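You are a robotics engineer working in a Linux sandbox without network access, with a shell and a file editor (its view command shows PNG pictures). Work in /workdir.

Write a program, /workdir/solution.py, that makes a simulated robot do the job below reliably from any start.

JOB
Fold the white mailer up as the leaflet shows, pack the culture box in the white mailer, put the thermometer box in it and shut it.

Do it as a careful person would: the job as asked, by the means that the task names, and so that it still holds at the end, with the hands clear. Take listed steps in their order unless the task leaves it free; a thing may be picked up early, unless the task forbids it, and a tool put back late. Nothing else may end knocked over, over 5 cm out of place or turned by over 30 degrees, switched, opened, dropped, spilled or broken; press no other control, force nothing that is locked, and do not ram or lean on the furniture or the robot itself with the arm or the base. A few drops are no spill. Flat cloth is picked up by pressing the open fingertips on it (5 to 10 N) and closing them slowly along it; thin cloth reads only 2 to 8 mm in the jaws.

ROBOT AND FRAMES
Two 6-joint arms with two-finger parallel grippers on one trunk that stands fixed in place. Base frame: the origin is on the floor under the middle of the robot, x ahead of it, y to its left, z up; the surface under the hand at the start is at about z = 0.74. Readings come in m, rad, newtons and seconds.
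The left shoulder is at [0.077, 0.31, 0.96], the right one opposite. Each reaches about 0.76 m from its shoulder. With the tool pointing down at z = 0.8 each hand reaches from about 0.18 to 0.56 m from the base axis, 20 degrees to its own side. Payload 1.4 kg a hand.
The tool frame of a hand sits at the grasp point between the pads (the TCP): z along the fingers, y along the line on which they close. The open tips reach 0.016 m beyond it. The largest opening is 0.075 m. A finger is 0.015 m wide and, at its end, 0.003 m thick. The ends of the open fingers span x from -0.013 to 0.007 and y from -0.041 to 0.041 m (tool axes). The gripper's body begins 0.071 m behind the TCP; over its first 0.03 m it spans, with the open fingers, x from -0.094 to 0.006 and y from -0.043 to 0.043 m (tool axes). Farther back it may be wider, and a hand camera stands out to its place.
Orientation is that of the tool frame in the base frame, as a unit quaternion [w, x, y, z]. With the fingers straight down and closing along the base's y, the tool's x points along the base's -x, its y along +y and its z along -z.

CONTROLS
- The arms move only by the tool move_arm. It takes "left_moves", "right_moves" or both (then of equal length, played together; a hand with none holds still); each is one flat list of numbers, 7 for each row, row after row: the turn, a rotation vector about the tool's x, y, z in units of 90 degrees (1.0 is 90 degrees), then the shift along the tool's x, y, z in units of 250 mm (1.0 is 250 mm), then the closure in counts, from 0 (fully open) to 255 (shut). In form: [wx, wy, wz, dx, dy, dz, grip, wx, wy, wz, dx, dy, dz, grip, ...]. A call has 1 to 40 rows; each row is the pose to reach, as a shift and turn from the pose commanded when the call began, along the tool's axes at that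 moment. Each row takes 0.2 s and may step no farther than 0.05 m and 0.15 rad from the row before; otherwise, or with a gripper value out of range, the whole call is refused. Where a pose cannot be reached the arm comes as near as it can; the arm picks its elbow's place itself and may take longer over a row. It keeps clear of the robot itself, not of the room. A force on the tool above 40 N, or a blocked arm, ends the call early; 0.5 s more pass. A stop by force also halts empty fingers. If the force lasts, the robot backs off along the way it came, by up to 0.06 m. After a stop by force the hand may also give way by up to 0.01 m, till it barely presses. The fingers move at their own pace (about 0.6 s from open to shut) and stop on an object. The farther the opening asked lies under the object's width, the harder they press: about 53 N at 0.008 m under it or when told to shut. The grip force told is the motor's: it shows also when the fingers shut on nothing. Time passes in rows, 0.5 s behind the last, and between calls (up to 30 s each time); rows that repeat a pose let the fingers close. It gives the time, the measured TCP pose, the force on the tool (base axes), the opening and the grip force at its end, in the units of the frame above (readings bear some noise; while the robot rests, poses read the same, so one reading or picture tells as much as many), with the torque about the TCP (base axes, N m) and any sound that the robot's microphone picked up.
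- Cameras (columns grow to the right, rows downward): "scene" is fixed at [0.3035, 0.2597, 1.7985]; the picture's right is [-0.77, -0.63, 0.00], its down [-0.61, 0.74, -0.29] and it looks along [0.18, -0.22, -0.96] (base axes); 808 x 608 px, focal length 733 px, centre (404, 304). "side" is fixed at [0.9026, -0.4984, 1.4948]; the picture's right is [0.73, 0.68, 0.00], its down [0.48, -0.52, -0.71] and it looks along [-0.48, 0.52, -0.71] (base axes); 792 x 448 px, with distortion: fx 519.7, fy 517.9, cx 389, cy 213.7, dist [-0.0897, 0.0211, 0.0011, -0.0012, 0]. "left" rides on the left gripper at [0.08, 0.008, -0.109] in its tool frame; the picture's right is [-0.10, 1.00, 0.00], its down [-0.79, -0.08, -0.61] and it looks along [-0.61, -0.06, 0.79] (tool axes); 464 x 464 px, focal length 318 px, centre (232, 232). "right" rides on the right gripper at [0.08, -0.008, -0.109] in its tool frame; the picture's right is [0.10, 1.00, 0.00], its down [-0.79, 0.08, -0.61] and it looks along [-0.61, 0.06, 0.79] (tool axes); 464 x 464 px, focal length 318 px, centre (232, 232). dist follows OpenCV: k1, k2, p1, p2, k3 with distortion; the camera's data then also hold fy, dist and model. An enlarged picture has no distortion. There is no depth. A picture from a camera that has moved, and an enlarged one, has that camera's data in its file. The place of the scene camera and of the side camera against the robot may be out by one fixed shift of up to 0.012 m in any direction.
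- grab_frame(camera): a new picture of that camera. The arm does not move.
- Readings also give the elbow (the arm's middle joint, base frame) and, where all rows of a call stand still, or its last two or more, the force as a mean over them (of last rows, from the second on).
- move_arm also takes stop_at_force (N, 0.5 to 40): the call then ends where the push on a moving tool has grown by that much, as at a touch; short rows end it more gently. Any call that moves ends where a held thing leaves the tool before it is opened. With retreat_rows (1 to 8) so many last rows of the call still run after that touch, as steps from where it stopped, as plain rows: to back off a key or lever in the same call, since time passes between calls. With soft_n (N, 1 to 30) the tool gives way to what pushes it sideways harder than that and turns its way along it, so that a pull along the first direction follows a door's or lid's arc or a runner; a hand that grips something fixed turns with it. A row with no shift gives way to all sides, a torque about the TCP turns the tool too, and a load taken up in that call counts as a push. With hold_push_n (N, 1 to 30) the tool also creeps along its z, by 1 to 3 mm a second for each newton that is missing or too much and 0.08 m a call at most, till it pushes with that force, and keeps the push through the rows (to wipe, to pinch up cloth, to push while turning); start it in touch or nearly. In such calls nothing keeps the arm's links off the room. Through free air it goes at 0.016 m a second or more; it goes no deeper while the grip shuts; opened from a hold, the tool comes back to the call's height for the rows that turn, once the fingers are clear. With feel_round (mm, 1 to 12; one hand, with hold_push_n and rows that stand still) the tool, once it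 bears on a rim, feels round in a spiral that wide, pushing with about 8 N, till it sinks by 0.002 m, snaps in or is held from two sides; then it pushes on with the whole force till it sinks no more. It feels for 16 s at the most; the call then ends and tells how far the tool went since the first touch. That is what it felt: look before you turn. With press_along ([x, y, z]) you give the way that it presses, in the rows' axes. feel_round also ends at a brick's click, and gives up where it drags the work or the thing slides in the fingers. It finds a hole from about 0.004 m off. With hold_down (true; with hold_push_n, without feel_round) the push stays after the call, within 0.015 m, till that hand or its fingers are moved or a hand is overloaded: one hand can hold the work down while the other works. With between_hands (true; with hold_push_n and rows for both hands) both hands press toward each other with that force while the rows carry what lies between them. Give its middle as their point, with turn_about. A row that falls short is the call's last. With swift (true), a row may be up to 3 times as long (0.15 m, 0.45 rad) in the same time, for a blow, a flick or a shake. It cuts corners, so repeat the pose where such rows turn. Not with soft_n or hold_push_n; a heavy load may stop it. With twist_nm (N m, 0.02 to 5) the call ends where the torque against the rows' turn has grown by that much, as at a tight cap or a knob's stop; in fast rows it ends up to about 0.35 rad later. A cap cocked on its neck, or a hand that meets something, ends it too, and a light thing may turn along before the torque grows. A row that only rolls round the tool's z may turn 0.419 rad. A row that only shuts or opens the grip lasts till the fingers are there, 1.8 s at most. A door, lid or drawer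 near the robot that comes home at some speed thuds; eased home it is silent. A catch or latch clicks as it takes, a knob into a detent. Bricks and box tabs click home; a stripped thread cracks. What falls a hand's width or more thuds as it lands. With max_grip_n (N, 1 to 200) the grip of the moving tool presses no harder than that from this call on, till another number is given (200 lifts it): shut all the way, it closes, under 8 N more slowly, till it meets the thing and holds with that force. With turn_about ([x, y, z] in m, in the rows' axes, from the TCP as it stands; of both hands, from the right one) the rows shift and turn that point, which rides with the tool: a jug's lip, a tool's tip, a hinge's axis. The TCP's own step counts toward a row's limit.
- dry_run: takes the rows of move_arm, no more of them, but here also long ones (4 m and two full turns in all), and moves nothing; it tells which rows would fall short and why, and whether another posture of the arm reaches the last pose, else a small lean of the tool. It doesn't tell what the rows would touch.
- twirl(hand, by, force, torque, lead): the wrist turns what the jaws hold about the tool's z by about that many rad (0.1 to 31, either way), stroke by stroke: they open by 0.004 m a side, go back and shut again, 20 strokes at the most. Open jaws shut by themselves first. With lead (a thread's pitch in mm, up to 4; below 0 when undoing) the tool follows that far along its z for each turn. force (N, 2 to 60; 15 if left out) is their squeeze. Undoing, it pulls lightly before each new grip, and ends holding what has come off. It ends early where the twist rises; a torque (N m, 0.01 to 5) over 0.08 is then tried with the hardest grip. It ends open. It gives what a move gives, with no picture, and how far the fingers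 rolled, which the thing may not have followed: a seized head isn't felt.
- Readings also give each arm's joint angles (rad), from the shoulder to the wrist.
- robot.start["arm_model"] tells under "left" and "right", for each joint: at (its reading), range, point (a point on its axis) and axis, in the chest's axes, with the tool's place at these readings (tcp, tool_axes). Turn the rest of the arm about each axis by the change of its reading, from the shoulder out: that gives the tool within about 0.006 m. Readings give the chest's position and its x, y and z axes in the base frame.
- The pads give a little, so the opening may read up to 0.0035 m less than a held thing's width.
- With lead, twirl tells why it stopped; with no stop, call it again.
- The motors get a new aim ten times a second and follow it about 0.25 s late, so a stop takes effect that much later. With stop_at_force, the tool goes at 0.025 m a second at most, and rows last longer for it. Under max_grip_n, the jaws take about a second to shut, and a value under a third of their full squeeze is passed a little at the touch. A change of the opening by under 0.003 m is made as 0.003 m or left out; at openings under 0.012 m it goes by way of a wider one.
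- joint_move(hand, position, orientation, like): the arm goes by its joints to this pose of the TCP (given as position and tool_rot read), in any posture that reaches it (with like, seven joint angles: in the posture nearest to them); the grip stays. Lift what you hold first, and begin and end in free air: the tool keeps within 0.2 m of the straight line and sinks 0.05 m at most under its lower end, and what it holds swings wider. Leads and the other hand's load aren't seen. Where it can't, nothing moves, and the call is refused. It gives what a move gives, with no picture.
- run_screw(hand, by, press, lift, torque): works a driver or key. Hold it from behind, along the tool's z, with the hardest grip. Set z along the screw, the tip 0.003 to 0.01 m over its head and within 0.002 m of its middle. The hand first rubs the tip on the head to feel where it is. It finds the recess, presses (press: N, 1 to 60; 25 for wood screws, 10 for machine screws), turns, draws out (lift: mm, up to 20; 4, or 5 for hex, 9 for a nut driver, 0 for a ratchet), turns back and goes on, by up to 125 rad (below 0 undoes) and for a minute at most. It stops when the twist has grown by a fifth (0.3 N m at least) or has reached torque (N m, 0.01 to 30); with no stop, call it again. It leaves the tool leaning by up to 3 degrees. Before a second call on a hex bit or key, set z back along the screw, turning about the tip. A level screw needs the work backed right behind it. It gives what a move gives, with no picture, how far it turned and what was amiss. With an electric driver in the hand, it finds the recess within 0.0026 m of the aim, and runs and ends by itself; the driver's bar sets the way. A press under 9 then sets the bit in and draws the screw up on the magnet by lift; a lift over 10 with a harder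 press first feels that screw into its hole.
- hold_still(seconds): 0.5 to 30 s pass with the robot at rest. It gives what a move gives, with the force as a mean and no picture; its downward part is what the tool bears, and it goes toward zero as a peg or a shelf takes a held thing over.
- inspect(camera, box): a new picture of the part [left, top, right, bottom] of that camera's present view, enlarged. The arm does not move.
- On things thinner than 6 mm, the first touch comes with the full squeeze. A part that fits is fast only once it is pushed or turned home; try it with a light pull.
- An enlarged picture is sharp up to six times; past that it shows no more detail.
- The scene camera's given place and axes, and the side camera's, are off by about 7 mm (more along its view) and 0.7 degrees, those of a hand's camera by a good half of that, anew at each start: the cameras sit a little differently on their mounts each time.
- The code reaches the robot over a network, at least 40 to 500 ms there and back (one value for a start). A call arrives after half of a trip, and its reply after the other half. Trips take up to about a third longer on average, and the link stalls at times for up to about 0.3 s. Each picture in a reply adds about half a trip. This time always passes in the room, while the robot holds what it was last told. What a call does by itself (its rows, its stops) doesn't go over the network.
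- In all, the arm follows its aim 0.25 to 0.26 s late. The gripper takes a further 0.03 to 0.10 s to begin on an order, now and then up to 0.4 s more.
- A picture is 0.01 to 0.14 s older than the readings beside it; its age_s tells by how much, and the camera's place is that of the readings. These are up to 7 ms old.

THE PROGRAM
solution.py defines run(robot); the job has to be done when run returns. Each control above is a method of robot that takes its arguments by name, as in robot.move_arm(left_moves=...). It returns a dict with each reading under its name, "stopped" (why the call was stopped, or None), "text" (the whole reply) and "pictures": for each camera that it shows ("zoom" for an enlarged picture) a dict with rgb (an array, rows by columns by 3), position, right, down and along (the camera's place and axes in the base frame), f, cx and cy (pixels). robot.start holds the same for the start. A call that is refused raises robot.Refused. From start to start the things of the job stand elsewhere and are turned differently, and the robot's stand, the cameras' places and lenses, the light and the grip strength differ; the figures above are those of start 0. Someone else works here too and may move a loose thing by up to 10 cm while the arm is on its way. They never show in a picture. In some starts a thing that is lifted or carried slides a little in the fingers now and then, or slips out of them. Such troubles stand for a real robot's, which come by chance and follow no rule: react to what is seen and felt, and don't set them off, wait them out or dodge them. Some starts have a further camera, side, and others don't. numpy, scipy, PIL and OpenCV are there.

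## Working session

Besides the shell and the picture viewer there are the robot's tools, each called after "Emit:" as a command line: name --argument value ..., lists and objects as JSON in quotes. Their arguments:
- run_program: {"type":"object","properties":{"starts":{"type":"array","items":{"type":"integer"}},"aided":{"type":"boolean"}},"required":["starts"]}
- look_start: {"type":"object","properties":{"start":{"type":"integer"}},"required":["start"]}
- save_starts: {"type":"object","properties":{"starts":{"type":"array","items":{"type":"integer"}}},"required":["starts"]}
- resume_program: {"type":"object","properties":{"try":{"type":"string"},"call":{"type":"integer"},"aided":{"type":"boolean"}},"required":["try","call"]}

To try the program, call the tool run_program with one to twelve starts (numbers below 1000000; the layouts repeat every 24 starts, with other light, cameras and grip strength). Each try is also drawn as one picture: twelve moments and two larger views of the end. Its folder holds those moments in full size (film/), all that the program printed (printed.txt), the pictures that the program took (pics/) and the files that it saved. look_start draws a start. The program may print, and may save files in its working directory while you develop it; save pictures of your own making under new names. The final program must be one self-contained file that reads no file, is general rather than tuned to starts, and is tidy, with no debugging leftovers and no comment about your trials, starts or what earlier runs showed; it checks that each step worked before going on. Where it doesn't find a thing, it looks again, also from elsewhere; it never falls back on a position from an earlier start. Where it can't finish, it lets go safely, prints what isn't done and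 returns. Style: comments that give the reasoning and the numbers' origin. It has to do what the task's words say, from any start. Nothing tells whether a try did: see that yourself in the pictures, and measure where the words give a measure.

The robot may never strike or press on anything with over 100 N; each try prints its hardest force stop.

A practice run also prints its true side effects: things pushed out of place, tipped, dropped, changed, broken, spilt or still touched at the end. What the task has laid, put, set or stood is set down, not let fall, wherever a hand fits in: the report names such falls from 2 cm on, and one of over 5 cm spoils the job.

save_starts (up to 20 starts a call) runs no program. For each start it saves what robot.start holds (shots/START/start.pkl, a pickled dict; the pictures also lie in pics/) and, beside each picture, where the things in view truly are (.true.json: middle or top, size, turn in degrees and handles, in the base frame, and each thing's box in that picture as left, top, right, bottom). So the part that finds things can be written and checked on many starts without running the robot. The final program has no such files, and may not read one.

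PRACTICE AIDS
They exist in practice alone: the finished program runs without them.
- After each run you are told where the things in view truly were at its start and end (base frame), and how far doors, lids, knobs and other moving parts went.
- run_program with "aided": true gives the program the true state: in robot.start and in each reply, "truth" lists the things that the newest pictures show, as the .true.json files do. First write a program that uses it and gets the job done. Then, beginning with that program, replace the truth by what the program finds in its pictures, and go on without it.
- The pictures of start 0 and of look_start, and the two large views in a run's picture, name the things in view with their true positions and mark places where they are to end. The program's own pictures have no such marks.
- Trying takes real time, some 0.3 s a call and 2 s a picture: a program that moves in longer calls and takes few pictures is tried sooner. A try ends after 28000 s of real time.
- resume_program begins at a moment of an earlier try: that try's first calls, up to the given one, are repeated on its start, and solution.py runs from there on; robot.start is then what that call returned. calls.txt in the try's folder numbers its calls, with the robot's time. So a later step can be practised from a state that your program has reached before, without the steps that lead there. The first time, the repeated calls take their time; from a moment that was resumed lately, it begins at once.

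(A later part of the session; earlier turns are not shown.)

Emit:
run_program --starts '[251,253,255,256]' --aided true

```text
start 251: the program ran to its end; ended at 1198 s after 696 calls; force stops 1, the hardest at 40 N; side effects: none; picture: runs/102_start251/film.png
truly, at the start (base frame, m): white mailer middle [0.462, -0.045, 0.741], turned -16.0 degrees; culture box middle [0.305, 0.386, 0.749], turned -20.0 degrees; white mailer inside top [0.463, -0.041, 0.743], turned -16.0 degrees; thermometer box middle [0.49, -0.423, 0.749], turned 136.0 degrees; white mailer left front ear middle [0.315, -0.098, 0.741], turned to -0.0 degrees (shut 90.0, open 0.0); white mailer front wall middle [0.437, -0.134, 0.741], turned to 0.0 degrees (shut 90.0, open 0.0); white mailer left outer wall middle [0.332, -0.008, 0.741], turned to 0.0 degrees (shut 90.0, open 0.0); white mailer left wall top middle [0.299, 0.002, 0.741], turned to 0.0 degrees (shut 90.0, open 0.0); white mailer left inner wall middle [0.266, 0.011, 0.741], turned to 0.0 degrees (shut 90.0, open 0.0); white mailer right front ear middle [0.56, -0.168, 0.741], turned to -0.0 degrees (shut 90.0, open 0.0); white mailer left back ear middle [0.365, 0.078, 0.741], turned to 0.0 degrees (shut 90.0, open 0.0); white mailer right outer wall middle [0.592, -0.081, 0.741], turned to 0.0 degrees (shut 90.0, open 0.0); white mailer back wall middle [0.488, 0.045, 0.741], turned to -0.0 degrees (shut 90.0, open 0.0); white mailer right wall top middle [0.626, -0.091, 0.741], turned to 0.0 degrees (shut 90.0, open 0.0); white mailer left lid wing middle [0.402, 0.165, 0.741], turned to 0.0 degrees (shut 90.0, open 0.0); white mailer right inner wall middle [0.659, -0.1, 0.741], turned to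 0.0 degrees (shut 90.0, open 0.0)
truly, at the end (base frame, m): white mailer middle [0.385, -0.01, 0.741], turned -90.0 degrees; culture box middle [0.412, 0.023, 0.752], turned -91.0 degrees; white mailer inside top [0.389, -0.01, 0.743], turned -90.0 degrees; thermometer box middle [0.369, -0.021, 0.752], turned -90.0 degrees
truly, parts that move: white mailer left front ear turns from 90 (shut) to 0 (open) degrees: -0 at the start, -78.8 to 167.1 on the way, 89.5 at the end; white mailer front wall turns from 90 (shut) to 0 (open) degrees: 0 at the start, 0 to 161.4 on the way, 89.5 at the end; white mailer left outer wall turns from 90 (shut) to 0 (open) degrees: 0 at the start, -0.1 to 90.5 on the way, 89.6 at the end; white mailer left wall top turns from 90 (shut) to 0 (open) degrees: 0 at the start, -0.3 to 98 on the way, 80.3 at the end; white mailer left inner wall turns from 90 (shut) to 0 (open) degrees: 0 at the start, 0 to 112.1 on the way, 98.9 at the end; white mailer right front ear turns from 90 (shut) to 0 (open) degrees: -0 at the start, -78.8 to 165.1 on the way, 89.6 at the end; white mailer left back ear turns from 90 (shut) to 0 (open) degrees: 0 at the start, -45.1 to 165.5 on the way, 89.6 at the end; white mailer right outer wall turns from 90 (shut) to 0 (open) degrees: 0 at the start, 0 to 90.4 on the way, 89.6 at the end
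160/1 -> 0.364,0.013,-95.2 err -22,8,-4.6
  push r k12 45/1 -> 0.384,0.002,-87.5 err 3,2,0.6
look 5 c135 | 0.99 moved -0,-0,0.0 
checkpoint laid call 135 t 253.2
call 143 STOPPED row 2 (right hand): the force on the tool passed its limit at 40 N (the readings are from after the stop)
While raising the front wall: stopped in row 2 (right hand): the force on the tool passed its limit at 40 N (the readings are from after the stop); the commanded pose is now the measured one
!! reach -0.28 ('right', 3) of 4 call 148
!! reach -0.29 ('right', 3) of 4 call 150
!! reach -0.29 ('right', 3) of 4 call 152
look 6 c157 | 0.98 moved -0,-2,0.1 front=7
look 7 c172 | 1.00 moved -0,-0,-0.1 front=24
look 8 c201 | 0.98 moved 1,0,0.1 front=88 feR=-40 feL=-40
look 9 c216 | 0.98 moved 1,2,-0.1 wR=19
look 10 c239 | 0.97 moved 0,0,0.0 back=32
look 11 c268 | 0.96 moved 1,1,-0.1 back=89 beR=-20 wR=19 beL=-22
checkpoint walls call 268 t 496.5
look 12 c322 | 0.96 moved 0,1,0.1 front=88 back=77 feR=71 beR=89 wR=21
look 13 c376 | 0.95 moved -1,-0,-0.1 back=74 feL=91 beL=90
checkpoint ears call 376 t 672.5
look 14 c391 | 0.95 moved 3,0,0.1 iR=13 feR=86
call 428 TEXT ['heard: click, click']
look 15 c439 | 0.90 moved -0,1,0.2 back=88 wR=-2
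look 16 c452 | 0.91 moved -3,0,-0.2 iL=13
call 485 TEXT ['heard: click, click']
look 17 c496 | 0.86 moved -0,0,-0.3 back=91
checkpoint sides call 496 t 872.0
  box 18 cultu left 296 1.00 at 0.323,0.438,151 M[-439.7  -49.1]
look 21 c510 | 0.78 moved -0,-0,-0.0 
look 22 c515 | 0.76 moved 0,0,-0.0 
look 23 c525 | 0.86 moved 0,0,-0.0 
  box 24 cultu right 304 1.00 at 0.418,0.040,92 M[-37.7  28.2]
checkpoint cult call 529 t 922.3
  box 25 therm right 308 1.00 at 0.504,-0.418,137 M[423.2  96.2]
look 28 c543 | 0.83 moved 0,-0,0.0 
look 29 c548 | 0.84 moved -0,0,0.1 
look 30 c558 | 0.84 moved 1,-3,-0.6 
  box 31 therm left 368 1.00 at 0.374,-0.015,92 M[ 14.5 -14.7]
checkpoint therm call 562 t 975.3
look 32 c566 | 0.85 moved -0,-0,-0.1 
  box 33 cultu right 284 0.96 at 0.416,0.038,91 M[-37.   29.5]
  box 34 therm left 376 1.00 at 0.374,-0.015,92 M[ 14.2 -14.6]
tuck 109 r [ -6.4  22.7 170.6] miss [ 1.6  1.6 -3.1] F [ 0.7 -0.1  5.4] w 0.0 41.5
look 35 c598 | 0.78 moved 3,-0,-0.8 
look 36 c631 | 0.78 moved 0,-1,0.0 lid=-4 wR=93
look 37 c662 | 0.77 moved 1,-1,-0.5 wL=92
checkpoint flaps call 662 t 1137.2
pressed r [  4.6 -41.4  64.1] miss [ 9.6  0.2 -0.1] F [ 2.6 -1.7 17.1] w 74.8 0.0
look 38 c695 | 0.88 moved 0,1,0.1 lid=91 tuck=92
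checkpoint shut call 696 t 1197.6

start 253: the program ran to its end; ended at 444 s after 229 calls; force stops 1, the hardest at 40 N; side effects: none; picture: runs/102_start253/film.png
truly, at the start (base frame, m): white mailer middle [0.392, -0.091, 0.741], turned -45.0 degrees; culture box middle [0.327, 0.203, 0.749], turned 10.0 degrees; white mailer inside top [0.395, -0.088, 0.743], turned -45.0 degrees; thermometer box middle [0.325, -0.383, 0.749], turned -179.0 degrees; white mailer left back ear middle [0.366, 0.064, 0.741], turned to 0.0 degrees (shut 90.0, open 0.0); white mailer left wall top middle [0.272, 0.029, 0.741], turned to 0.0 degrees (shut 90.0, open 0.0); white mailer left outer wall middle [0.296, 0.005, 0.741], turned to 0.0 degrees (shut 90.0, open 0.0); white mailer left inner wall middle [0.247, 0.053, 0.741], turned to 0.0 degrees (shut 90.0, open 0.0); white mailer left lid wing middle [0.441, 0.122, 0.741], turned to 0.0 degrees (shut 90.0, open 0.0); white mailer back wall middle [0.458, -0.025, 0.741], turned to -0.0 degrees (shut 90.0, open 0.0); white mailer left front ear middle [0.237, -0.066, 0.741], turned to -0.0 degrees (shut 90.0, open 0.0); white mailer lid middle [0.522, 0.04, 0.741], turned to -0.0 degrees (shut 90.0, open 0.0); white mailer front wall middle [0.326, -0.156, 0.741], turned to 0.0 degrees (shut 90.0, open 0.0); white mailer right front ear middle [0.417, -0.246, 0.741], turned to -0.0 degrees (shut 90.0, open 0.0); white mailer tuck flap middle [0.584, 0.102, 0.741], turned to -0.0 degrees (shut 90.0, open 0.0); white mailer right outer wall middle [0.487, -0.186, 0.741], turned to 0.0 degrees (shut 90.0, open 0.0)
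truly, at the end (base frame, m): white mailer middle [0.348, -0.009, 0.742], turned -90.0 degrees; culture box middle [0.4, 0.412, 0.749], turned 0.0 degrees; white mailer inside top [0.352, -0.009, 0.743], turned -90.0 degrees; thermometer box middle [0.363, -0.403, 0.749], turned -180.0 degrees; white mailer right inner wall middle [0.35, -0.213, 0.742], turned to 0.0 degrees (shut 90.0, open 0.0); white mailer left inner wall middle [0.347, 0.196, 0.742], turned to 0.0 degrees (shut 90.0, open 0.0)
truly, parts that move: white mailer left back ear turns from 90 (shut) to 0 (open) degrees: 0 at the start, 0 to 0.4 on the way, 0.4 at the end; white mailer left wall top turns from 90 (shut) to 0 (open) degrees: 0 at the start, 0 to 0 on the way, 0 at the end; white mailer left outer wall turns from 90 (shut) to 0 (open) degrees: 0 at the start, 0 to 0.1 on the way, 0.1 at the end; white mailer left inner wall turns from 90 (shut) to 0 (open) degrees: 0 at the start, 0 to 0 on the way, 0 at the end; white mailer left lid wing turns from 90 (shut) to 0 (open) degrees: 0 at the start, 0 to 0 on the way, 0 at the end; white mailer back wall turns from 90 (shut) to 0 (open) degrees: -0 at the start, -0 to -0 on the way, -0 at the end; white mailer left front ear turns from 90 (shut) to 0 (open) degrees: -0 at the start, -0 to -0 on the way, 0 at the end; white mailer lid turns from 90 (shut) to 0 (open) degrees: -0 at the start, -0 to -0 on the way, 0 at the end
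left 9 views 0.55
right 10 views 0.69
checkpoint survey call 49 t 102.0
  box 1 cultu left 304 1.00 at 0.323,0.206,10 M[-251.6  161.8]
  box 2 therm right 368 1.00 at 0.323,-0.379,1 M[ 161.3 -252.7]
  box 3 cultu left 304 1.00 at 0.322,0.207,10 M[-252.8  162.3]
While moving the culture box aside: the culture box is not between the fingers
  box 4 cultu left 300 1.00 at 0.401,0.230,10 M[-212.9  234.2]
  box 5 cultu left 304 1.00 at 0.401,0.231,10 M[-213.6  235. ]
  box 6 cultu left 284 1.00 at 0.398,0.417,180 M[-347.3  364. ]
  box 7 therm right 344 1.00 at 0.321,-0.379,1 M[ 160.1 -254.3]
  box 8 therm right 376 1.00 at 0.361,-0.399,0 M[ 202.  -240.2]
  push r k23 160/3 -> 0.317,-0.002,-66.0 err 12,-0,0.8
  push l k87 105/2 -> 0.350,-0.022,-84.2 err 3,11,-1.5
  push r k9 32/1 -> 0.350,-0.003,-89.1 err -2,-4,-0.4
look 9 c134 | 0.98 moved -0,-0,0.0 
checkpoint laid call 134 t 273.6
look 10 c147 | 0.98 moved 0,-0,-0.1 
While raising the front wall: the front wall's crease has not broken
look 11 c157 | 0.98 moved -0,0,-0.0 
look 12 c170 | 0.98 moved 0,-1,-0.1 
While raising the front wall: the front wall's crease has not broken
look 13 c180 | 0.98 moved 0,0,0.0 
look 14 c193 | 0.98 moved 0,-1,-0.1 
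While raising the front wall: the front wall's crease has not broken
look 15 c203 | 0.98 moved -0,-0,-0.0 
call 211 STOPPED row 2 (right hand): the force on the tool passed its limit at 40 N (the readings are from after the stop)
While raising the front wall: stopped in row 2 (right hand): the force on the tool passed its limit at 40 N (the readings are from after the stop); the commanded pose is now the measured one
!! reach -0.02 ('right', 3) of 4 call 216
look 16 c223 | 0.98 moved 0,-5,-0.2 
STOPPED in raising the front and back walls : raising the front wall did not come right in 4 tries ['fold_walls:93', 'fold:87', 'step:57', 'need:139']

start 255: the program ran to its end; ended at 1249 s after 662 calls; force stops 0; side effects: none; picture: runs/102_start255/film.png
truly, at the start (base frame, m): white mailer middle [0.428, 0.004, 0.741], turned -62.0 degrees; culture box middle [0.466, 0.323, 0.749], turned 52.0 degrees; white mailer inside top [0.431, 0.006, 0.743], turned -62.0 degrees; thermometer box middle [0.461, -0.337, 0.749], turned 126.0 degrees; white mailer left wall top middle [0.347, 0.154, 0.741], turned to 0.0 degrees (shut 90.0, open 0.0); white mailer left inner wall middle [0.33, 0.184, 0.741], turned to 0.0 degrees (shut 90.0, open 0.0); white mailer left outer wall middle [0.363, 0.123, 0.741], turned to 0.0 degrees (shut 90.0, open 0.0); white mailer left front ear middle [0.286, 0.073, 0.741], turned to -0.0 degrees (shut 90.0, open 0.0); white mailer left back ear middle [0.448, 0.16, 0.741], turned to 0.0 degrees (shut 90.0, open 0.0); white mailer front wall middle [0.346, -0.04, 0.741], turned to 0.0 degrees (shut 90.0, open 0.0); white mailer back wall middle [0.51, 0.049, 0.741], turned to -0.0 degrees (shut 90.0, open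 0.0); white mailer left lid wing middle [0.536, 0.194, 0.741], turned to 0.0 degrees (shut 90.0, open 0.0); white mailer lid middle [0.59, 0.092, 0.741], turned to -0.0 degrees (shut 90.0, open 0.0); white mailer right front ear middle [0.408, -0.151, 0.741], turned to -0.0 degrees (shut 90.0, open 0.0); white mailer right outer wall middle [0.492, -0.114, 0.741], turned to 0.0 degrees (shut 90.0, open 0.0); white mailer right back ear middle [0.569, -0.064, 0.741], turned to 0.0 degrees (shut 90.0, open 0.0)
truly, at the end (base frame, m): white mailer middle [0.404, -0.007, 0.741], turned -90.0 degrees; culture box middle [0.432, 0.026, 0.752], turned -90.0 degrees; white mailer inside top [0.408, -0.007, 0.743], turned -90.0 degrees; thermometer box middle [0.388, -0.018, 0.752], turned -89.0 degrees
truly, parts that move: white mailer left wall top turns from 90 (shut) to 0 (open) degrees: 0 at the start, -0.3 to 98.7 on the way, 81.1 at the end; white mailer left inner wall turns from 90 (shut) to 0 (open) degrees: 0 at the start, 0 to 108.5 on the way, 98.2 at the end; white mailer left outer wall turns from 90 (shut) to 0 (open) degrees: 0 at the start, -0.1 to 90.5 on the way, 89.6 at the end; white mailer left front ear turns from 90 (shut) to 0 (open) degrees: -0 at the start, -78.6 to 164.5 on the way, 89.5 at the end; white mailer left back ear turns from 90 (shut) to 0 (open) degrees: 0 at the start, -44.6 to 169.8 on the way, 89.6 at the end; white mailer front wall turns from 90 (shut) to 0 (open) degrees: 0 at the start, 0 to 161.3 on the way, 89.3 at the end; white mailer back wall turns from 90 (shut) to 0 (open) degrees: -0 at the start, -0 to 152.1 on the way, 90.8 at the end; white mailer left lid wing turns from 90 (shut) to 0 (open) degrees: 0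 at the start, 0 to 172 on the way, 92.9 at the end
0,-0.338,126 M[ 316.6 -131.1]
  box 3 cultu left 296 1.00 at 0.457,0.323,52 M[-263.   187.2]
  box 4 cultu left 304 1.00 at 0.479,0.398,151 M[-318.8  241.9]
  box 5 therm right 188 1.00 at 0.406,-0.305,127 M[ 266.7 -154.7]
  box 6 therm right 368 1.00 at 0.408,-0.305,128 M[ 267.9 -152.9]
  box 7 therm right 292 1.00 at 0.407,-0.304,128 M[ 266.5 -153.7]
  box 8 therm right 376 1.00 at 0.457,-0.399,29 M[ 373.1 -154.1]
  push r k29 130/2 -> 0.369,0.011,-84.8 err 4,7,-1.9
  push l k77 62/2 -> 0.380,-0.042,-88.4 err -6,3,-1.6
  push r k21 45/1 -> 0.386,-0.004,-89.5 err -3,-7,0.3
look 9 c126 | 0.99 moved 0,-0,0.0 
checkpoint laid call 126 t 264.9
look 10 c139 | 0.99 moved -0,1,0.0 front=18
look 11 c169 | 0.98 moved 0,0,0.1 front=89 feR=-41 feL=-40
look 12 c184 | 0.98 moved 1,2,-0.1 wR=20
look 13 c207 | 0.97 moved -0,0,-0.0 back=33
look 14 c236 | 0.95 moved 1,-0,-0.1 back=89 beR=-20 beL=-22
checkpoint walls call 236 t 484.8
look 15 c290 | 0.97 moved -0,0,0.3 front=90 back=77 feR=80 beR=89 wR=22
look 16 c344 | 0.95 moved -0,-1,0.1 back=73 feL=91 beL=93
checkpoint ears call 344 t 676.4
look 17 c358 | 0.95 moved 3,0,0.2 iR=13 feR=87
call 394 TEXT ['heard: click, click']
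look 18 c405 | 0.90 moved -0,1,0.4 back=88 wR=-1
look 19 c418 | 0.89 moved -3,0,-0.1 iL=11
call 449 TEXT ['heard: click, click']
look 20 c460 | 0.84 moved -1,-1,0.0 
checkpoint sides call 460 t 890.0
  box 21 cultu left 296 1.00 at 0.479,0.398,151 M[-400.    96.3]
look 24 c474 | 0.79 moved -0,-0,0.0 
look 25 c479 | 0.77 moved 0,-0,0.0 
look 26 c489 | 0.83 moved -0,1,-0.2 
  box 27 cultu right 304 1.00 at 0.422,0.034,92 M[-37.5  29.3]
checkpoint cult call 493 t 946.6
  box 28 therm right 316 1.00 at 0.453,-0.400,29 M[397.8  50.5]
look 31 c508 | 0.82 moved 0,-1,0.1 
look 32 c513 | 0.79 moved -0,0,0.0 
look 33 c525 | 0.82 moved 0,-2,-0.4 
  box 34 therm left 376 1.00 at 0.376,-0.018,91 M[ 12.9 -15. ]
checkpoint therm call 529 t 1004.6
look 35 c533 | 0.83 moved -0,0,-0.1 
  box 36 cultu right 296 1.00 at 0.420,0.033,91 M[-36.8  29.7]
  box 37 therm left 360 1.00 at 0.376,-0.017,91 M[ 12.2 -15.7]
tuck 117 r [ -6.3  25.4 165.6] miss [ 1.7  2.8 -3.9] F [ 0.2 -1.4  5.4] w 0.0 35.5
look 38 c568 | 0.76 moved 1,2,-1.0 
look 39 c599 | 0.75 moved -1,0,0.4 lid=-3 wR=92
look 40 c630 | 0.80 moved 3,-2,-0.1 lid=-5 wL=93
checkpoint flaps call 630 t 1184.6
pressed r [  4.6 -41.   62.3] miss [ 9.6  0.6 -1.9] F [ 2.9 -1.7 19.4] w 74.8 0.1
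look 41 c661 | 0.87 moved 0,1,0.0 lid=91 tuck=91
checkpoint shut call 662 t 1248.8

start 256: the program ran to its end; ended at 1129 s after 663 calls; force stops 0; side effects: none; picture: runs/102_start256/film.png
truly, at the start (base frame, m): white mailer middle [0.358, -0.136, 0.741], turned -107.0 degrees; culture box middle [0.339, 0.163, 0.749], turned -121.0 degrees; white mailer inside top [0.362, -0.137, 0.743], turned -107.0 degrees; thermometer box middle [0.456, -0.439, 0.749], turned -12.0 degrees; white mailer left front ear middle [0.309, 0.013, 0.741], turned to -0.0 degrees (shut 90.0, open 0.0); white mailer left outer wall middle [0.399, -0.007, 0.741], turned to 0.0 degrees (shut 90.0, open 0.0); white mailer left wall top middle [0.409, 0.026, 0.741], turned to 0.0 degrees (shut 90.0, open 0.0); white mailer front wall middle [0.27, -0.108, 0.741], turned to 0.0 degrees (shut 90.0, open 0.0); white mailer left inner wall middle [0.42, 0.059, 0.741], turned to 0.0 degrees (shut 90.0, open 0.0); white mailer left back ear middle [0.484, -0.042, 0.741], turned to 0.0 degrees (shut 90.0, open 0.0); white mailer right inner wall middle [0.297, -0.331, 0.741], turned to 0.0 degrees (shut 90.0, open 0.0); white mailer back wall middle [0.447, -0.164, 0.741], turned to -0.0 degrees (shut 90.0, open 0.0); white mailer right front ear middle [0.233, -0.23, 0.741], turned to -0.0 degrees (shut 90.0, open 0.0); white mailer right wall top middle [0.307, -0.298, 0.741], turned to 0.0 degrees (shut 90.0, open 0.0); white mailer right outer wall middle [0.318, -0.265, 0.741], turned to 0.0 degrees (shut 90.0, open 0.0); white mailer left lid wing middle [0.57, -0.081, 0.741], turned to 0.0 degrees (shut 90.0, open 0.0)
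truly, at the end (base frame, m): white mailer middle [0.39, -0.01, 0.741], turned -88.0 degrees; culture box middle [0.419, 0.024, 0.752], turned 92.0 degrees; white mailer inside top [0.394, -0.01, 0.743], turned -88.0 degrees; thermometer box middle [0.373, -0.019, 0.752], turned 92.0 degrees
truly, parts that move: white mailer left front ear turns from 90 (shut) to 0 (open) degrees: -0 at the start, -77.3 to 165 on the way, 89.5 at the end; white mailer left outer wall turns from 90 (shut) to 0 (open) degrees: 0 at the start, -0.1 to 90.5 on the way, 89.6 at the end; white mailer left wall top turns from 90 (shut) to 0 (open) degrees: 0 at the start, -0.3 to 98.6 on the way, 81.1 at the end; white mailer front wall turns from 90 (shut) to 0 (open) degrees: 0 at the start, 0 to 161 on the way, 89.3 at the end; white mailer left inner wall turns from 90 (shut) to 0 (open) degrees: 0 at the start, 0 to 105.7 on the way, 98.2 at the end; white mailer left back ear turns from 90 (shut) to 0 (open) degrees: 0 at the start, -46.6 to 164.9 on the way, 89.6 at the end; white mailer right inner wall turns from 90 (shut) to 0 (open) degrees: 0 at the start, 0 to 112.1 on the way, 98.8 at the end; white mailer back wall turns from 90 (shut) to 0 (open) degrees: -0 at the start, -0 to 152.7 on the way, 90.9 at the end
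point survey call 51 t 98.5
  box 1 cultu left 296 1.00 at 0.325,0.164,59 M[-280.4 -108.7]
  box 2 therm right 264 1.00 at 0.447,-0.439,168 M[258.5 186.8]
  box 3 cultu left 304 1.00 at 0.326,0.163,59 M[-279.6 -107.8]
  box 4 cultu left 304 1.00 at 0.338,0.419,180 M[-528.3 -172.2]
  box 5 therm right 292 1.00 at 0.446,-0.439,168 M[259.7 185.5]
  box 6 therm right 312 1.00 at 0.437,-0.457,28 M[279.3 182.4]
  push l k60 82/3 -> 0.335,-0.181,-94.8 err 6,2,-0.5
  push r k24 195/1 -> 0.364,-0.006,-88.9 err -19,-2,-0.5
  push r k8 15/2 -> 0.379,-0.002,-86.8 err 3,2,0.6
look 7 c124 | 0.99 moved 0,0,0.0 
checkpoint laid call 124 t 237.1
look 8 c139 | 0.99 moved 0,-0,0.0 front=16
look 9 c171 | 0.98 moved 1,1,0.1 front=86 feR=-37 feL=-38
look 10 c186 | 0.98 moved 1,1,-0.2 wR=17
look 11 c209 | 0.96 moved -0,0,0.2 back=33 wR=19
look 12 c237 | 0.93 moved 0,-0,-0.1 front=81 back=89 beR=-20 wR=16 beL=-22
checkpoint walls call 237 t 439.4
look 13 c292 | 0.95 moved 0,-1,0.2 front=87 back=76 feR=77 beR=89
look 14 c346 | 0.94 moved 1,-2,-0.3 back=73 feL=90 beL=89
checkpoint ears call 346 t 613.6
look 15 c361 | 0.94 moved 3,-0,0.1 iR=14 feR=88
call 397 TEXT ['heard: click, click']
look 16 c408 | 0.88 moved -0,1,0.6 back=90 wR=-2
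look 17 c421 | 0.88 moved -3,-0,-0.1 iL=12
call 451 TEXT ['heard: click, click']
look 18 c462 | 0.83 moved 1,-1,-0.3 
checkpoint sides call 462 t 810.2
  box 19 cultu left 304 1.00 at 0.337,0.420,-0 M[-427.1  -14.7]
look 22 c477 | 0.77 moved 0,-0,0.1 
look 23 c482 | 0.75 moved 0,-0,-0.0 
look 24 c494 | 0.83 moved 0,1,-0.2 
  box 25 cultu right 304 1.00 at 0.407,0.030,93 M[-34.4  30.7]
checkpoint cult call 498 t 863.0
  box 26 therm right 336 1.00 at 0.438,-0.456,28 M[453.1  34.5]
look 29 c512 | 0.82 moved 0,-1,0.1 
look 30 c517 | 0.81 moved -0,0,0.0 
look 31 c527 | 0.81 moved 1,-3,-1.1 
  box 32 therm left 376 1.00 at 0.360,-0.020,93 M[ 12.3 -14.6]
checkpoint therm call 531 t 911.1
look 33 c535 | 0.81 moved -0,-0,-0.1 
  box 34 cultu right 304 1.00 at 0.405,0.028,92 M[-34.5  32.2]
  box 35 therm left 368 1.00 at 0.359,-0.020,93 M[ 11.8 -15.8]
tuck 118 r [ -7.4  26.3 165.8] miss [ 0.6  3.4 -2.9] F [-0.9  0.   6.4] w 0.0 42.8
look 36 c568 | 0.72 moved 2,1,-0.5 
look 37 c599 | 0.76 moved 0,1,0.6 lid=-2 wR=92
look 38 c631 | 0.73 moved 0,-1,-0.3 lid=-5 wL=92
checkpoint flaps call 631 t 1072.1
pressed r [  2.8 -47.6  60.7] miss [ 7.8 -6.  -3.5] F [ 1.  -0.7 17.9] w 74.8 0.1
look 39 c662 | 0.87 moved 1,0,-0.1 lid=89 tuck=92
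checkpoint shut call 663 t 1129.2
```

```bash
cd /workdir; for s in 251 255 256; do grep "lid=" runs/102_start$s/trace.txt | tail -1 | cut -c1-150; done; for r in 102_start251 102_start253 102_start255 102_start256 100_start251 100_start254 100_start247 096_start249 096_start252; do echo $r; grep "crack\|withdraw" runs/$r/trace.txt | awk '$1<180' | grep -v "crack2[12][09] \|crack23[5-9]" | cut -c1-120 | head -17; done
```

```text
683 shut_lid133 r[3,-43,66] m[8,-4,-7] p[0,-1,-3] F[-0,1,2] w75/0 | front=90 lid=91 tuck=88
649 shut_lid133 r[4,-41,65] m[9,-2,-8] p[0,-1,-3] F[1,2,3] w75/0 | lid=91 tuck=89
650 shut_lid133 r[2,-46,65] m[7,-7,-8] p[0,-1,-3] F[0,0,3] w75/0 | lid=90 tuck=89
102_start251
136 crack221 r[69,-52,75] m[-1,-1,2] p[0,0,0] F[-2,2,-1] w74/0 | 
137 crack222 r[70,-51,12] m[0,-0,-1] p[0,0,0] F[1,0,2] w74/0 | 
138 crack223 r[71,-52,7] m[1,-1,4] p[0,0,-8] F[1,1,17] w74/0 | 
139 crack227 r[71,-56,5] m[1,-5,2] p[0,0,-8] F[2,-4,14] w69/2 | 
140 crack228 r[76,-60,-0] m[6,-9,-3] p[0,0,-22] F[0,-3,27] w66/11 | 
141 crack231 r[75,-60,-0] m[5,-9,-3] p[0,0,-22] F[-0,-4,28] w66/10 | front=6
142 crack232 r[72,-49,-5] m[2,2,-8] p[0,0,-22] F[-0,-0,20] w44/0 | front=7
144 withdraw21 l[-239,-45,170] m[0,0,1] p[0,0,0] F[-1,2,-0] w75/0 | X=377
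145 withdraw23 l[-239,-45,170] m[0,0,1] p[0,0,0] F[-1,2,-0] w75/0 | 
147 withdraw21 r[70,-84,32] m[-1,-2,2] p[0,0,0] F[-3,2,2] w74/0 | 
147 withdraw23 r[69,-85,32] m[-2,-2,2] p[0,0,0] F[-3,2,2] w74/0 | 
149 withdraw21 r[70,-84,33] m[1,1,1] p[0,0,0] F[-0,-1,-1] w75/0 | 
149 withdraw23 r[70,-84,33] m[1,1,1] p[0,0,0] F[-0,-1,-1] w75/0 | 
151 withdraw21 r[70,-85,33] m[1,-0,1] p[0,0,0] F[1,-1,-1] w75/0 | 
151 withdraw23 r[70,-85,33] m[1,-0,1] p[0,0,0] F[1,-1,-1] w75/0 | 
158 crack221 r[72,-55,73] m[2,-4,-0] p[0,0,0] F[-1,2,-0] w75/0 | 
159 crack222 r[70,-51,10] m[0,0,-3] p[0,0,0] F[-0,0,2] w75/0 | 
102_start253
62 withdraw21 l[-255,163,4] m[-1,0,-1] p[0,0,0] F[1,0,2] w20/0 | 
63 withdraw23 l[-256,156,75] m[5,4,2] p[0,0,0] F[-1,0,-0] w20/0 | 
65 withdraw21 r[193,-464,212] m[-1,-1,1] p[0,0,0] F[-2,1,-1] w75/0 | 
66 withdraw23 r[193,-464,212] m[-1,-1,1] p[0,0,0] F[-3,1,-1] w75/0 | 
135 crack221 r[71,-55,72] m[1,-4,-1] p[0,0,0] F[-1,-1,2] w75/0 | 
136 crack222 r[70,-51,12] m[0,-0,-1] p[0,0,0] F[0,-0,2] w75/0 | 
137 crack223 r[71,-54,6] m[1,-3,3] p[0,0,-8] F[1,1,17] w75/0 | 
138 crack227 r[71,-58,4] m[1,-7,1] p[0,0,-8] F[1,-4,16] w68/0 | 
139 crack228 r[76,-59,-2] m[6,-8,-5] p[0,0,-22] F[-0,-4,29] w58/0 | 
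140 crack231 r[74,-58,-1] m[4,-7,-4] p[0,0,-22] F[-1,-2,26] w45/0 | 
141 crack232 r[73,-50,-5] m[3,1,-8] p[0,0,-22] F[-1,1,20] w37/0 | 
148 withdraw21 l[-241,-44,170] m[-0,0,-0] p[0,0,0] F[-1,2,1] w75/0 | 
149 withdraw23 l[-241,-44,170] m[-0,0,-0] p[0,0,0] F[-1,1,-1] w75/0 | 
151 withdraw21 r[242,-42,174] m[0,0,1] p[0,0,0] F[0,-1,-1] w75/0 | 
152 withdraw23 r[242,-42,174] m[0,0,1] p[0,0,0] F[-1,0,-1] w75/0 | 
158 crack221 r[72,-53,73] m[2,-2,-0] p[0,0,0] F[-2,1,0] w75/0 | 
159 crack222 r[71,-52,13] m[1,-1,-0] p[0,0,0] F[0,1,1] w75/0 | 
102_start255
127 crack221 r[70,-54,74] m[0,-3,1] p[0,0,0] F[-2,2,-0] w75/0 | 
128 crack222 r[71,-52,12] m[1,-1,-1] p[0,0,0] F[0,0,1] w75/0 | 
129 crack223 r[70,-53,6] m[0,-2,3] p[0,0,-8] F[1,1,16] w75/0 | 
130 crack227 r[71,-58,4] m[1,-7,1] p[0,0,-8] F[2,-5,15] w68/0 | 
131 crack228 r[74,-62,-2] m[4,-11,-5] p[0,0,-22] F[-1,-2,26] w64/7 | 
132 crack231 r[74,-62,-2] m[4,-11,-5] p[0,0,-22] F[-0,-4,27] w63/10 | front=6
133 crack232 r[72,-58,-1] m[2,-7,-4] p[0,0,-22] F[-1,-2,22] w59/9 | front=46
170 crack221 r[76,192,70] m[-3,-5,-3] p[0,0,0] F[0,-4,0] w75/0 | 
171 crack222 r[79,195,11] m[-0,-2,-2] p[0,0,0] F[0,1,1] w75/0 | 
172 crack222 r[77,199,14] m[-2,2,1] p[0,0,0] F[1,-3,1] w75/0 | 
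173 crack222 r[80,193,9] m[1,-4,-4] p[0,0,0] F[-0,0,1] w75/0 | 
174 crack223 r[81,190,3] m[2,-7,0] p[0,0,-8] F[-2,-4,16] w75/0 | 
175 crack227 r[84,190,4] m[5,-7,1] p[0,0,-8] F[2,-4,13] w64/0 | X=400
176 crack228 r[87,183,-9] m[8,-14,-12] p[0,0,-22] F[2,-7,29] w63/10 | 
177 crack231 r[86,183,-10] m[7,-14,-13] p[0,0,-22] F[2,-6,27] w63/9 | wR=6
178 crack232 r[88,188,-7] m[9,-9,-10] p[0,0,-22] F[0,2,24] w52/5 | wR=48
102_start256
125 crack221 r[70,-57,72] m[0,-6,-1] p[0,0,0] F[-2,2,-0] w75/0 | 
126 crack222 r[69,-53,13] m[-1,-2,0] p[0,0,0] F[0,0,1] w75/0 | 
127 crack222 r[68,-50,15] m[-2,1,2] p[0,0,0] F[2,-2,1] w75/0 | 
128 crack222 r[69,-52,14] m[-1,-1,1] p[0,0,0] F[-0,0,2] w75/0 | 
129 crack223 r[70,-56,3] m[-0,-5,0] p[0,0,-8] F[1,2,14] w75/0 | 
130 crack227 r[71,-59,3] m[1,-8,-0] p[0,0,-8] F[2,-2,12] w69/0 | 
131 crack228 r[73,-67,-5] m[3,-16,-8] p[0,0,-22] F[-0,-2,25] w65/10 | 
132 crack231 r[73,-66,-3] m[3,-15,-6] p[0,0,-22] F[-2,-3,24] w65/9 | front=7
133 crack232 r[73,-57,-2] m[3,-6,-5] p[0,0,-22] F[-3,-0,21] w58/7 | front=45
172 crack221 r[71,192,70] m[-8,-5,-3] p[0,0,0] F[0,-3,-1] w75/0 | 
173 crack222 r[75,194,12] m[-4,-3,-1] p[0,0,0] F[-0,0,1] w75/0 | 
174 crack222 r[77,193,13] m[-2,-4,-0] p[0,0,0] F[-0,-4,1] w75/0 | 
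175 crack222 r[78,196,14] m[-1,-1,1] p[0,0,0] F[1,-3,2] w75/0 | 
176 crack223 r[77,194,1] m[-2,-3,-2] p[0,0,-8] F[-3,-3,17] w75/0 | 
177 crack227 r[82,194,2] m[3,-3,-1] p[0,0,-8] F[2,-2,10] w64/5 | 
178 crack228 r[87,187,-13] m[8,-10,-16] p[0,0,-22] F[1,-1,24] w54/12 | wR=2
179 crack231 r[90,186,-13] m[11,-11,-16] p[0,0,-22] F[1,-2,24] w54/10 | wR=8
100_start251
139 crack221 r[72,-53,6] m[2,-2,3] p[0,0,-8] F[-0,2,18] w75/0 | 
140 crack225 r[73,-58,4] m[3,-7,1] p[0,0,-8] F[1,-4,16] w68/0 | 
141 crack226 r[76,-62,-0] m[6,-11,-3] p[0,0,-22] F[1,-4,29] w67/7 | 
143 crack230 r[73,-51,-5] m[3,-0,-8] p[0,0,-22] F[-0,-2,21] w45/0 | front=10
144 crack233 r[70,-51,84] m[0,-0,1] p[0,0,0] F[-2,2,0] w75/0 | 
149 withdraw19 l[-240,-47,169] m[-1,-0,-1] p[0,0,0] F[-0,0,2] w74/0 | 
150 withdraw21 l[-240,-48,169] m[0,-1,-1] p[0,0,0] F[-0,0,0] w74/0 | 
152 withdraw19 r[241,-43,173] m[0,2,2] p[0,0,0] F[0,-0,-2] w75/0 | 
153 withdraw21 r[241,-43,173] m[0,2,2] p[0,0,0] F[-1,0,-1] w75/0 | 
160 crack221 r[71,-52,7] m[1,-1,4] p[0,0,-8] F[1,3,17] w75/0 | 
161 crack225 r[71,-56,5] m[1,-5,2] p[0,0,-8] F[1,-4,14] w69/2 | 
162 crack226 r[76,-60,-0] m[6,-9,-3] p[0,0,-22] F[0,-3,27] w63/11 | 
164 crack230 r[72,-58,1] m[2,-7,-2] p[0,0,-22] F[-1,-2,23] w59/6 | front=56
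165 crack233 r[71,-54,83] m[1,-3,0] p[0,0,0] F[-2,3,0] w75/0 | front=26 X=385
100_start254
133 crack221 r[71,-54,6] m[1,-3,3] p[0,0,-8] F[0,1,16] w75/0 | 
134 crack225 r[72,-59,4] m[2,-8,1] p[0,0,-8] F[0,-3,14] w68/0 | 
135 crack226 r[74,-65,-2] m[4,-14,-5] p[0,0,-22] F[-0,-3,27] w64/6 | 
137 crack230 r[73,-58,-0] m[3,-7,-3] p[0,0,-22] F[-0,-1,22] w59/10 | front=46
138 crack233 r[71,-55,82] m[1,-4,-1] p[0,0,0] F[-1,2,0] w75/0 | front=19
179 crack221 r[76,195,4] m[-3,-2,1] p[0,0,-8] F[-2,-2,15] w75/0 | 
100_start247
159 crack221 r[71,-52,6] m[1,-1,3] p[0,0,-8] F[1,2,16] w75/0 | 
160 crack225 r[72,-56,5] m[2,-5,2] p[0,0,-8] F[1,-3,13] w68/0 | 
161 crack226 r[76,-62,-1] m[6,-11,-4] p[0,0,-22] F[0,-2,27] w65/12 | 
163 crack230 r[73,-57,0] m[3,-6,-3] p[0,0,-22] F[-2,-0,22] w58/23 | front=46
164 crack233 r[70,-51,84] m[-0,-0,1] p[0,0,0] F[-2,2,1] w75/0 | front=20 X=392
096_start249
132 crack221 r[72,-52,6] m[2,-1,3] p[0,0,-8] F[2,2,16] w75/0 | 
133 crack225 r[71,-57,4] m[1,-6,1] p[0,0,-8] F[-0,-4,15] w68/0 | 
134 crack226 r[77,-63,-2] m[7,-12,-5] p[0,0,-22] F[1,-3,26] w66/6 | 
136 crack230 r[73,-57,-0] m[3,-6,-3] p[0,0,-22] F[1,-2,22] w59/7 | front=46
137 crack233 r[71,-54,83] m[1,-3,-0] p[0,0,0] F[-1,2,-1] w75/0 | front=17
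176 crack221 r[78,197,5] m[-1,-0,2] p[0,0,-8] F[-1,-3,15] w75/0 | 
177 crack225 r[83,197,5] m[4,-0,2] p[0,0,-8] F[2,-5,13] w68/7 | Y=-11
178 crack226 r[86,189,-8] m[7,-8,-11] p[0,0,-22] F[1,-4,26] w68/7 | 
096_start252
107 crack221 r[71,-53,4] m[1,-2,1] p[0,0,-8] F[-0,-3,15] w75/0 | 
108 crack225 r[71,-53,4] m[1,-2,1] p[0,0,-8] F[1,-3,12] w70/6 | 
109 crack226 r[77,-58,-2] m[7,-7,-5] p[0,0,-22] F[0,-3,27] w70/6 | 
111 crack230 r[72,-49,0] m[2,2,-3] p[0,0,-22] F[-1,-0,24] w65/5 | front=52
112 crack233 r[71,-54,83] m[1,-3,-0] p[0,0,0] F[-2,2,1] w75/0 | front=23
150 crack221 r[81,196,5] m[2,-1,2] p[0,0,-8] F[-1,-3,13] w74/0 | 
151 crack225 r[84,196,5] m[5,-1,2] p[0,0,-8] F[3,-5,13] w66/9 | 
152 crack226 r[87,188,-6] m[8,-9,-9] p[0,0,-22] F[4,-7,28] w66/9 | 
154 crack230 r[87,193,-3] m[8,-4,-6] p[0,0,-22] F[1,-0,24] w50/11 | wR=45
155 crack233 r[84,197,81] m[5,-0,-2] p[0,0,0] F[-2,2,-1] w75/0 | wR=18
```

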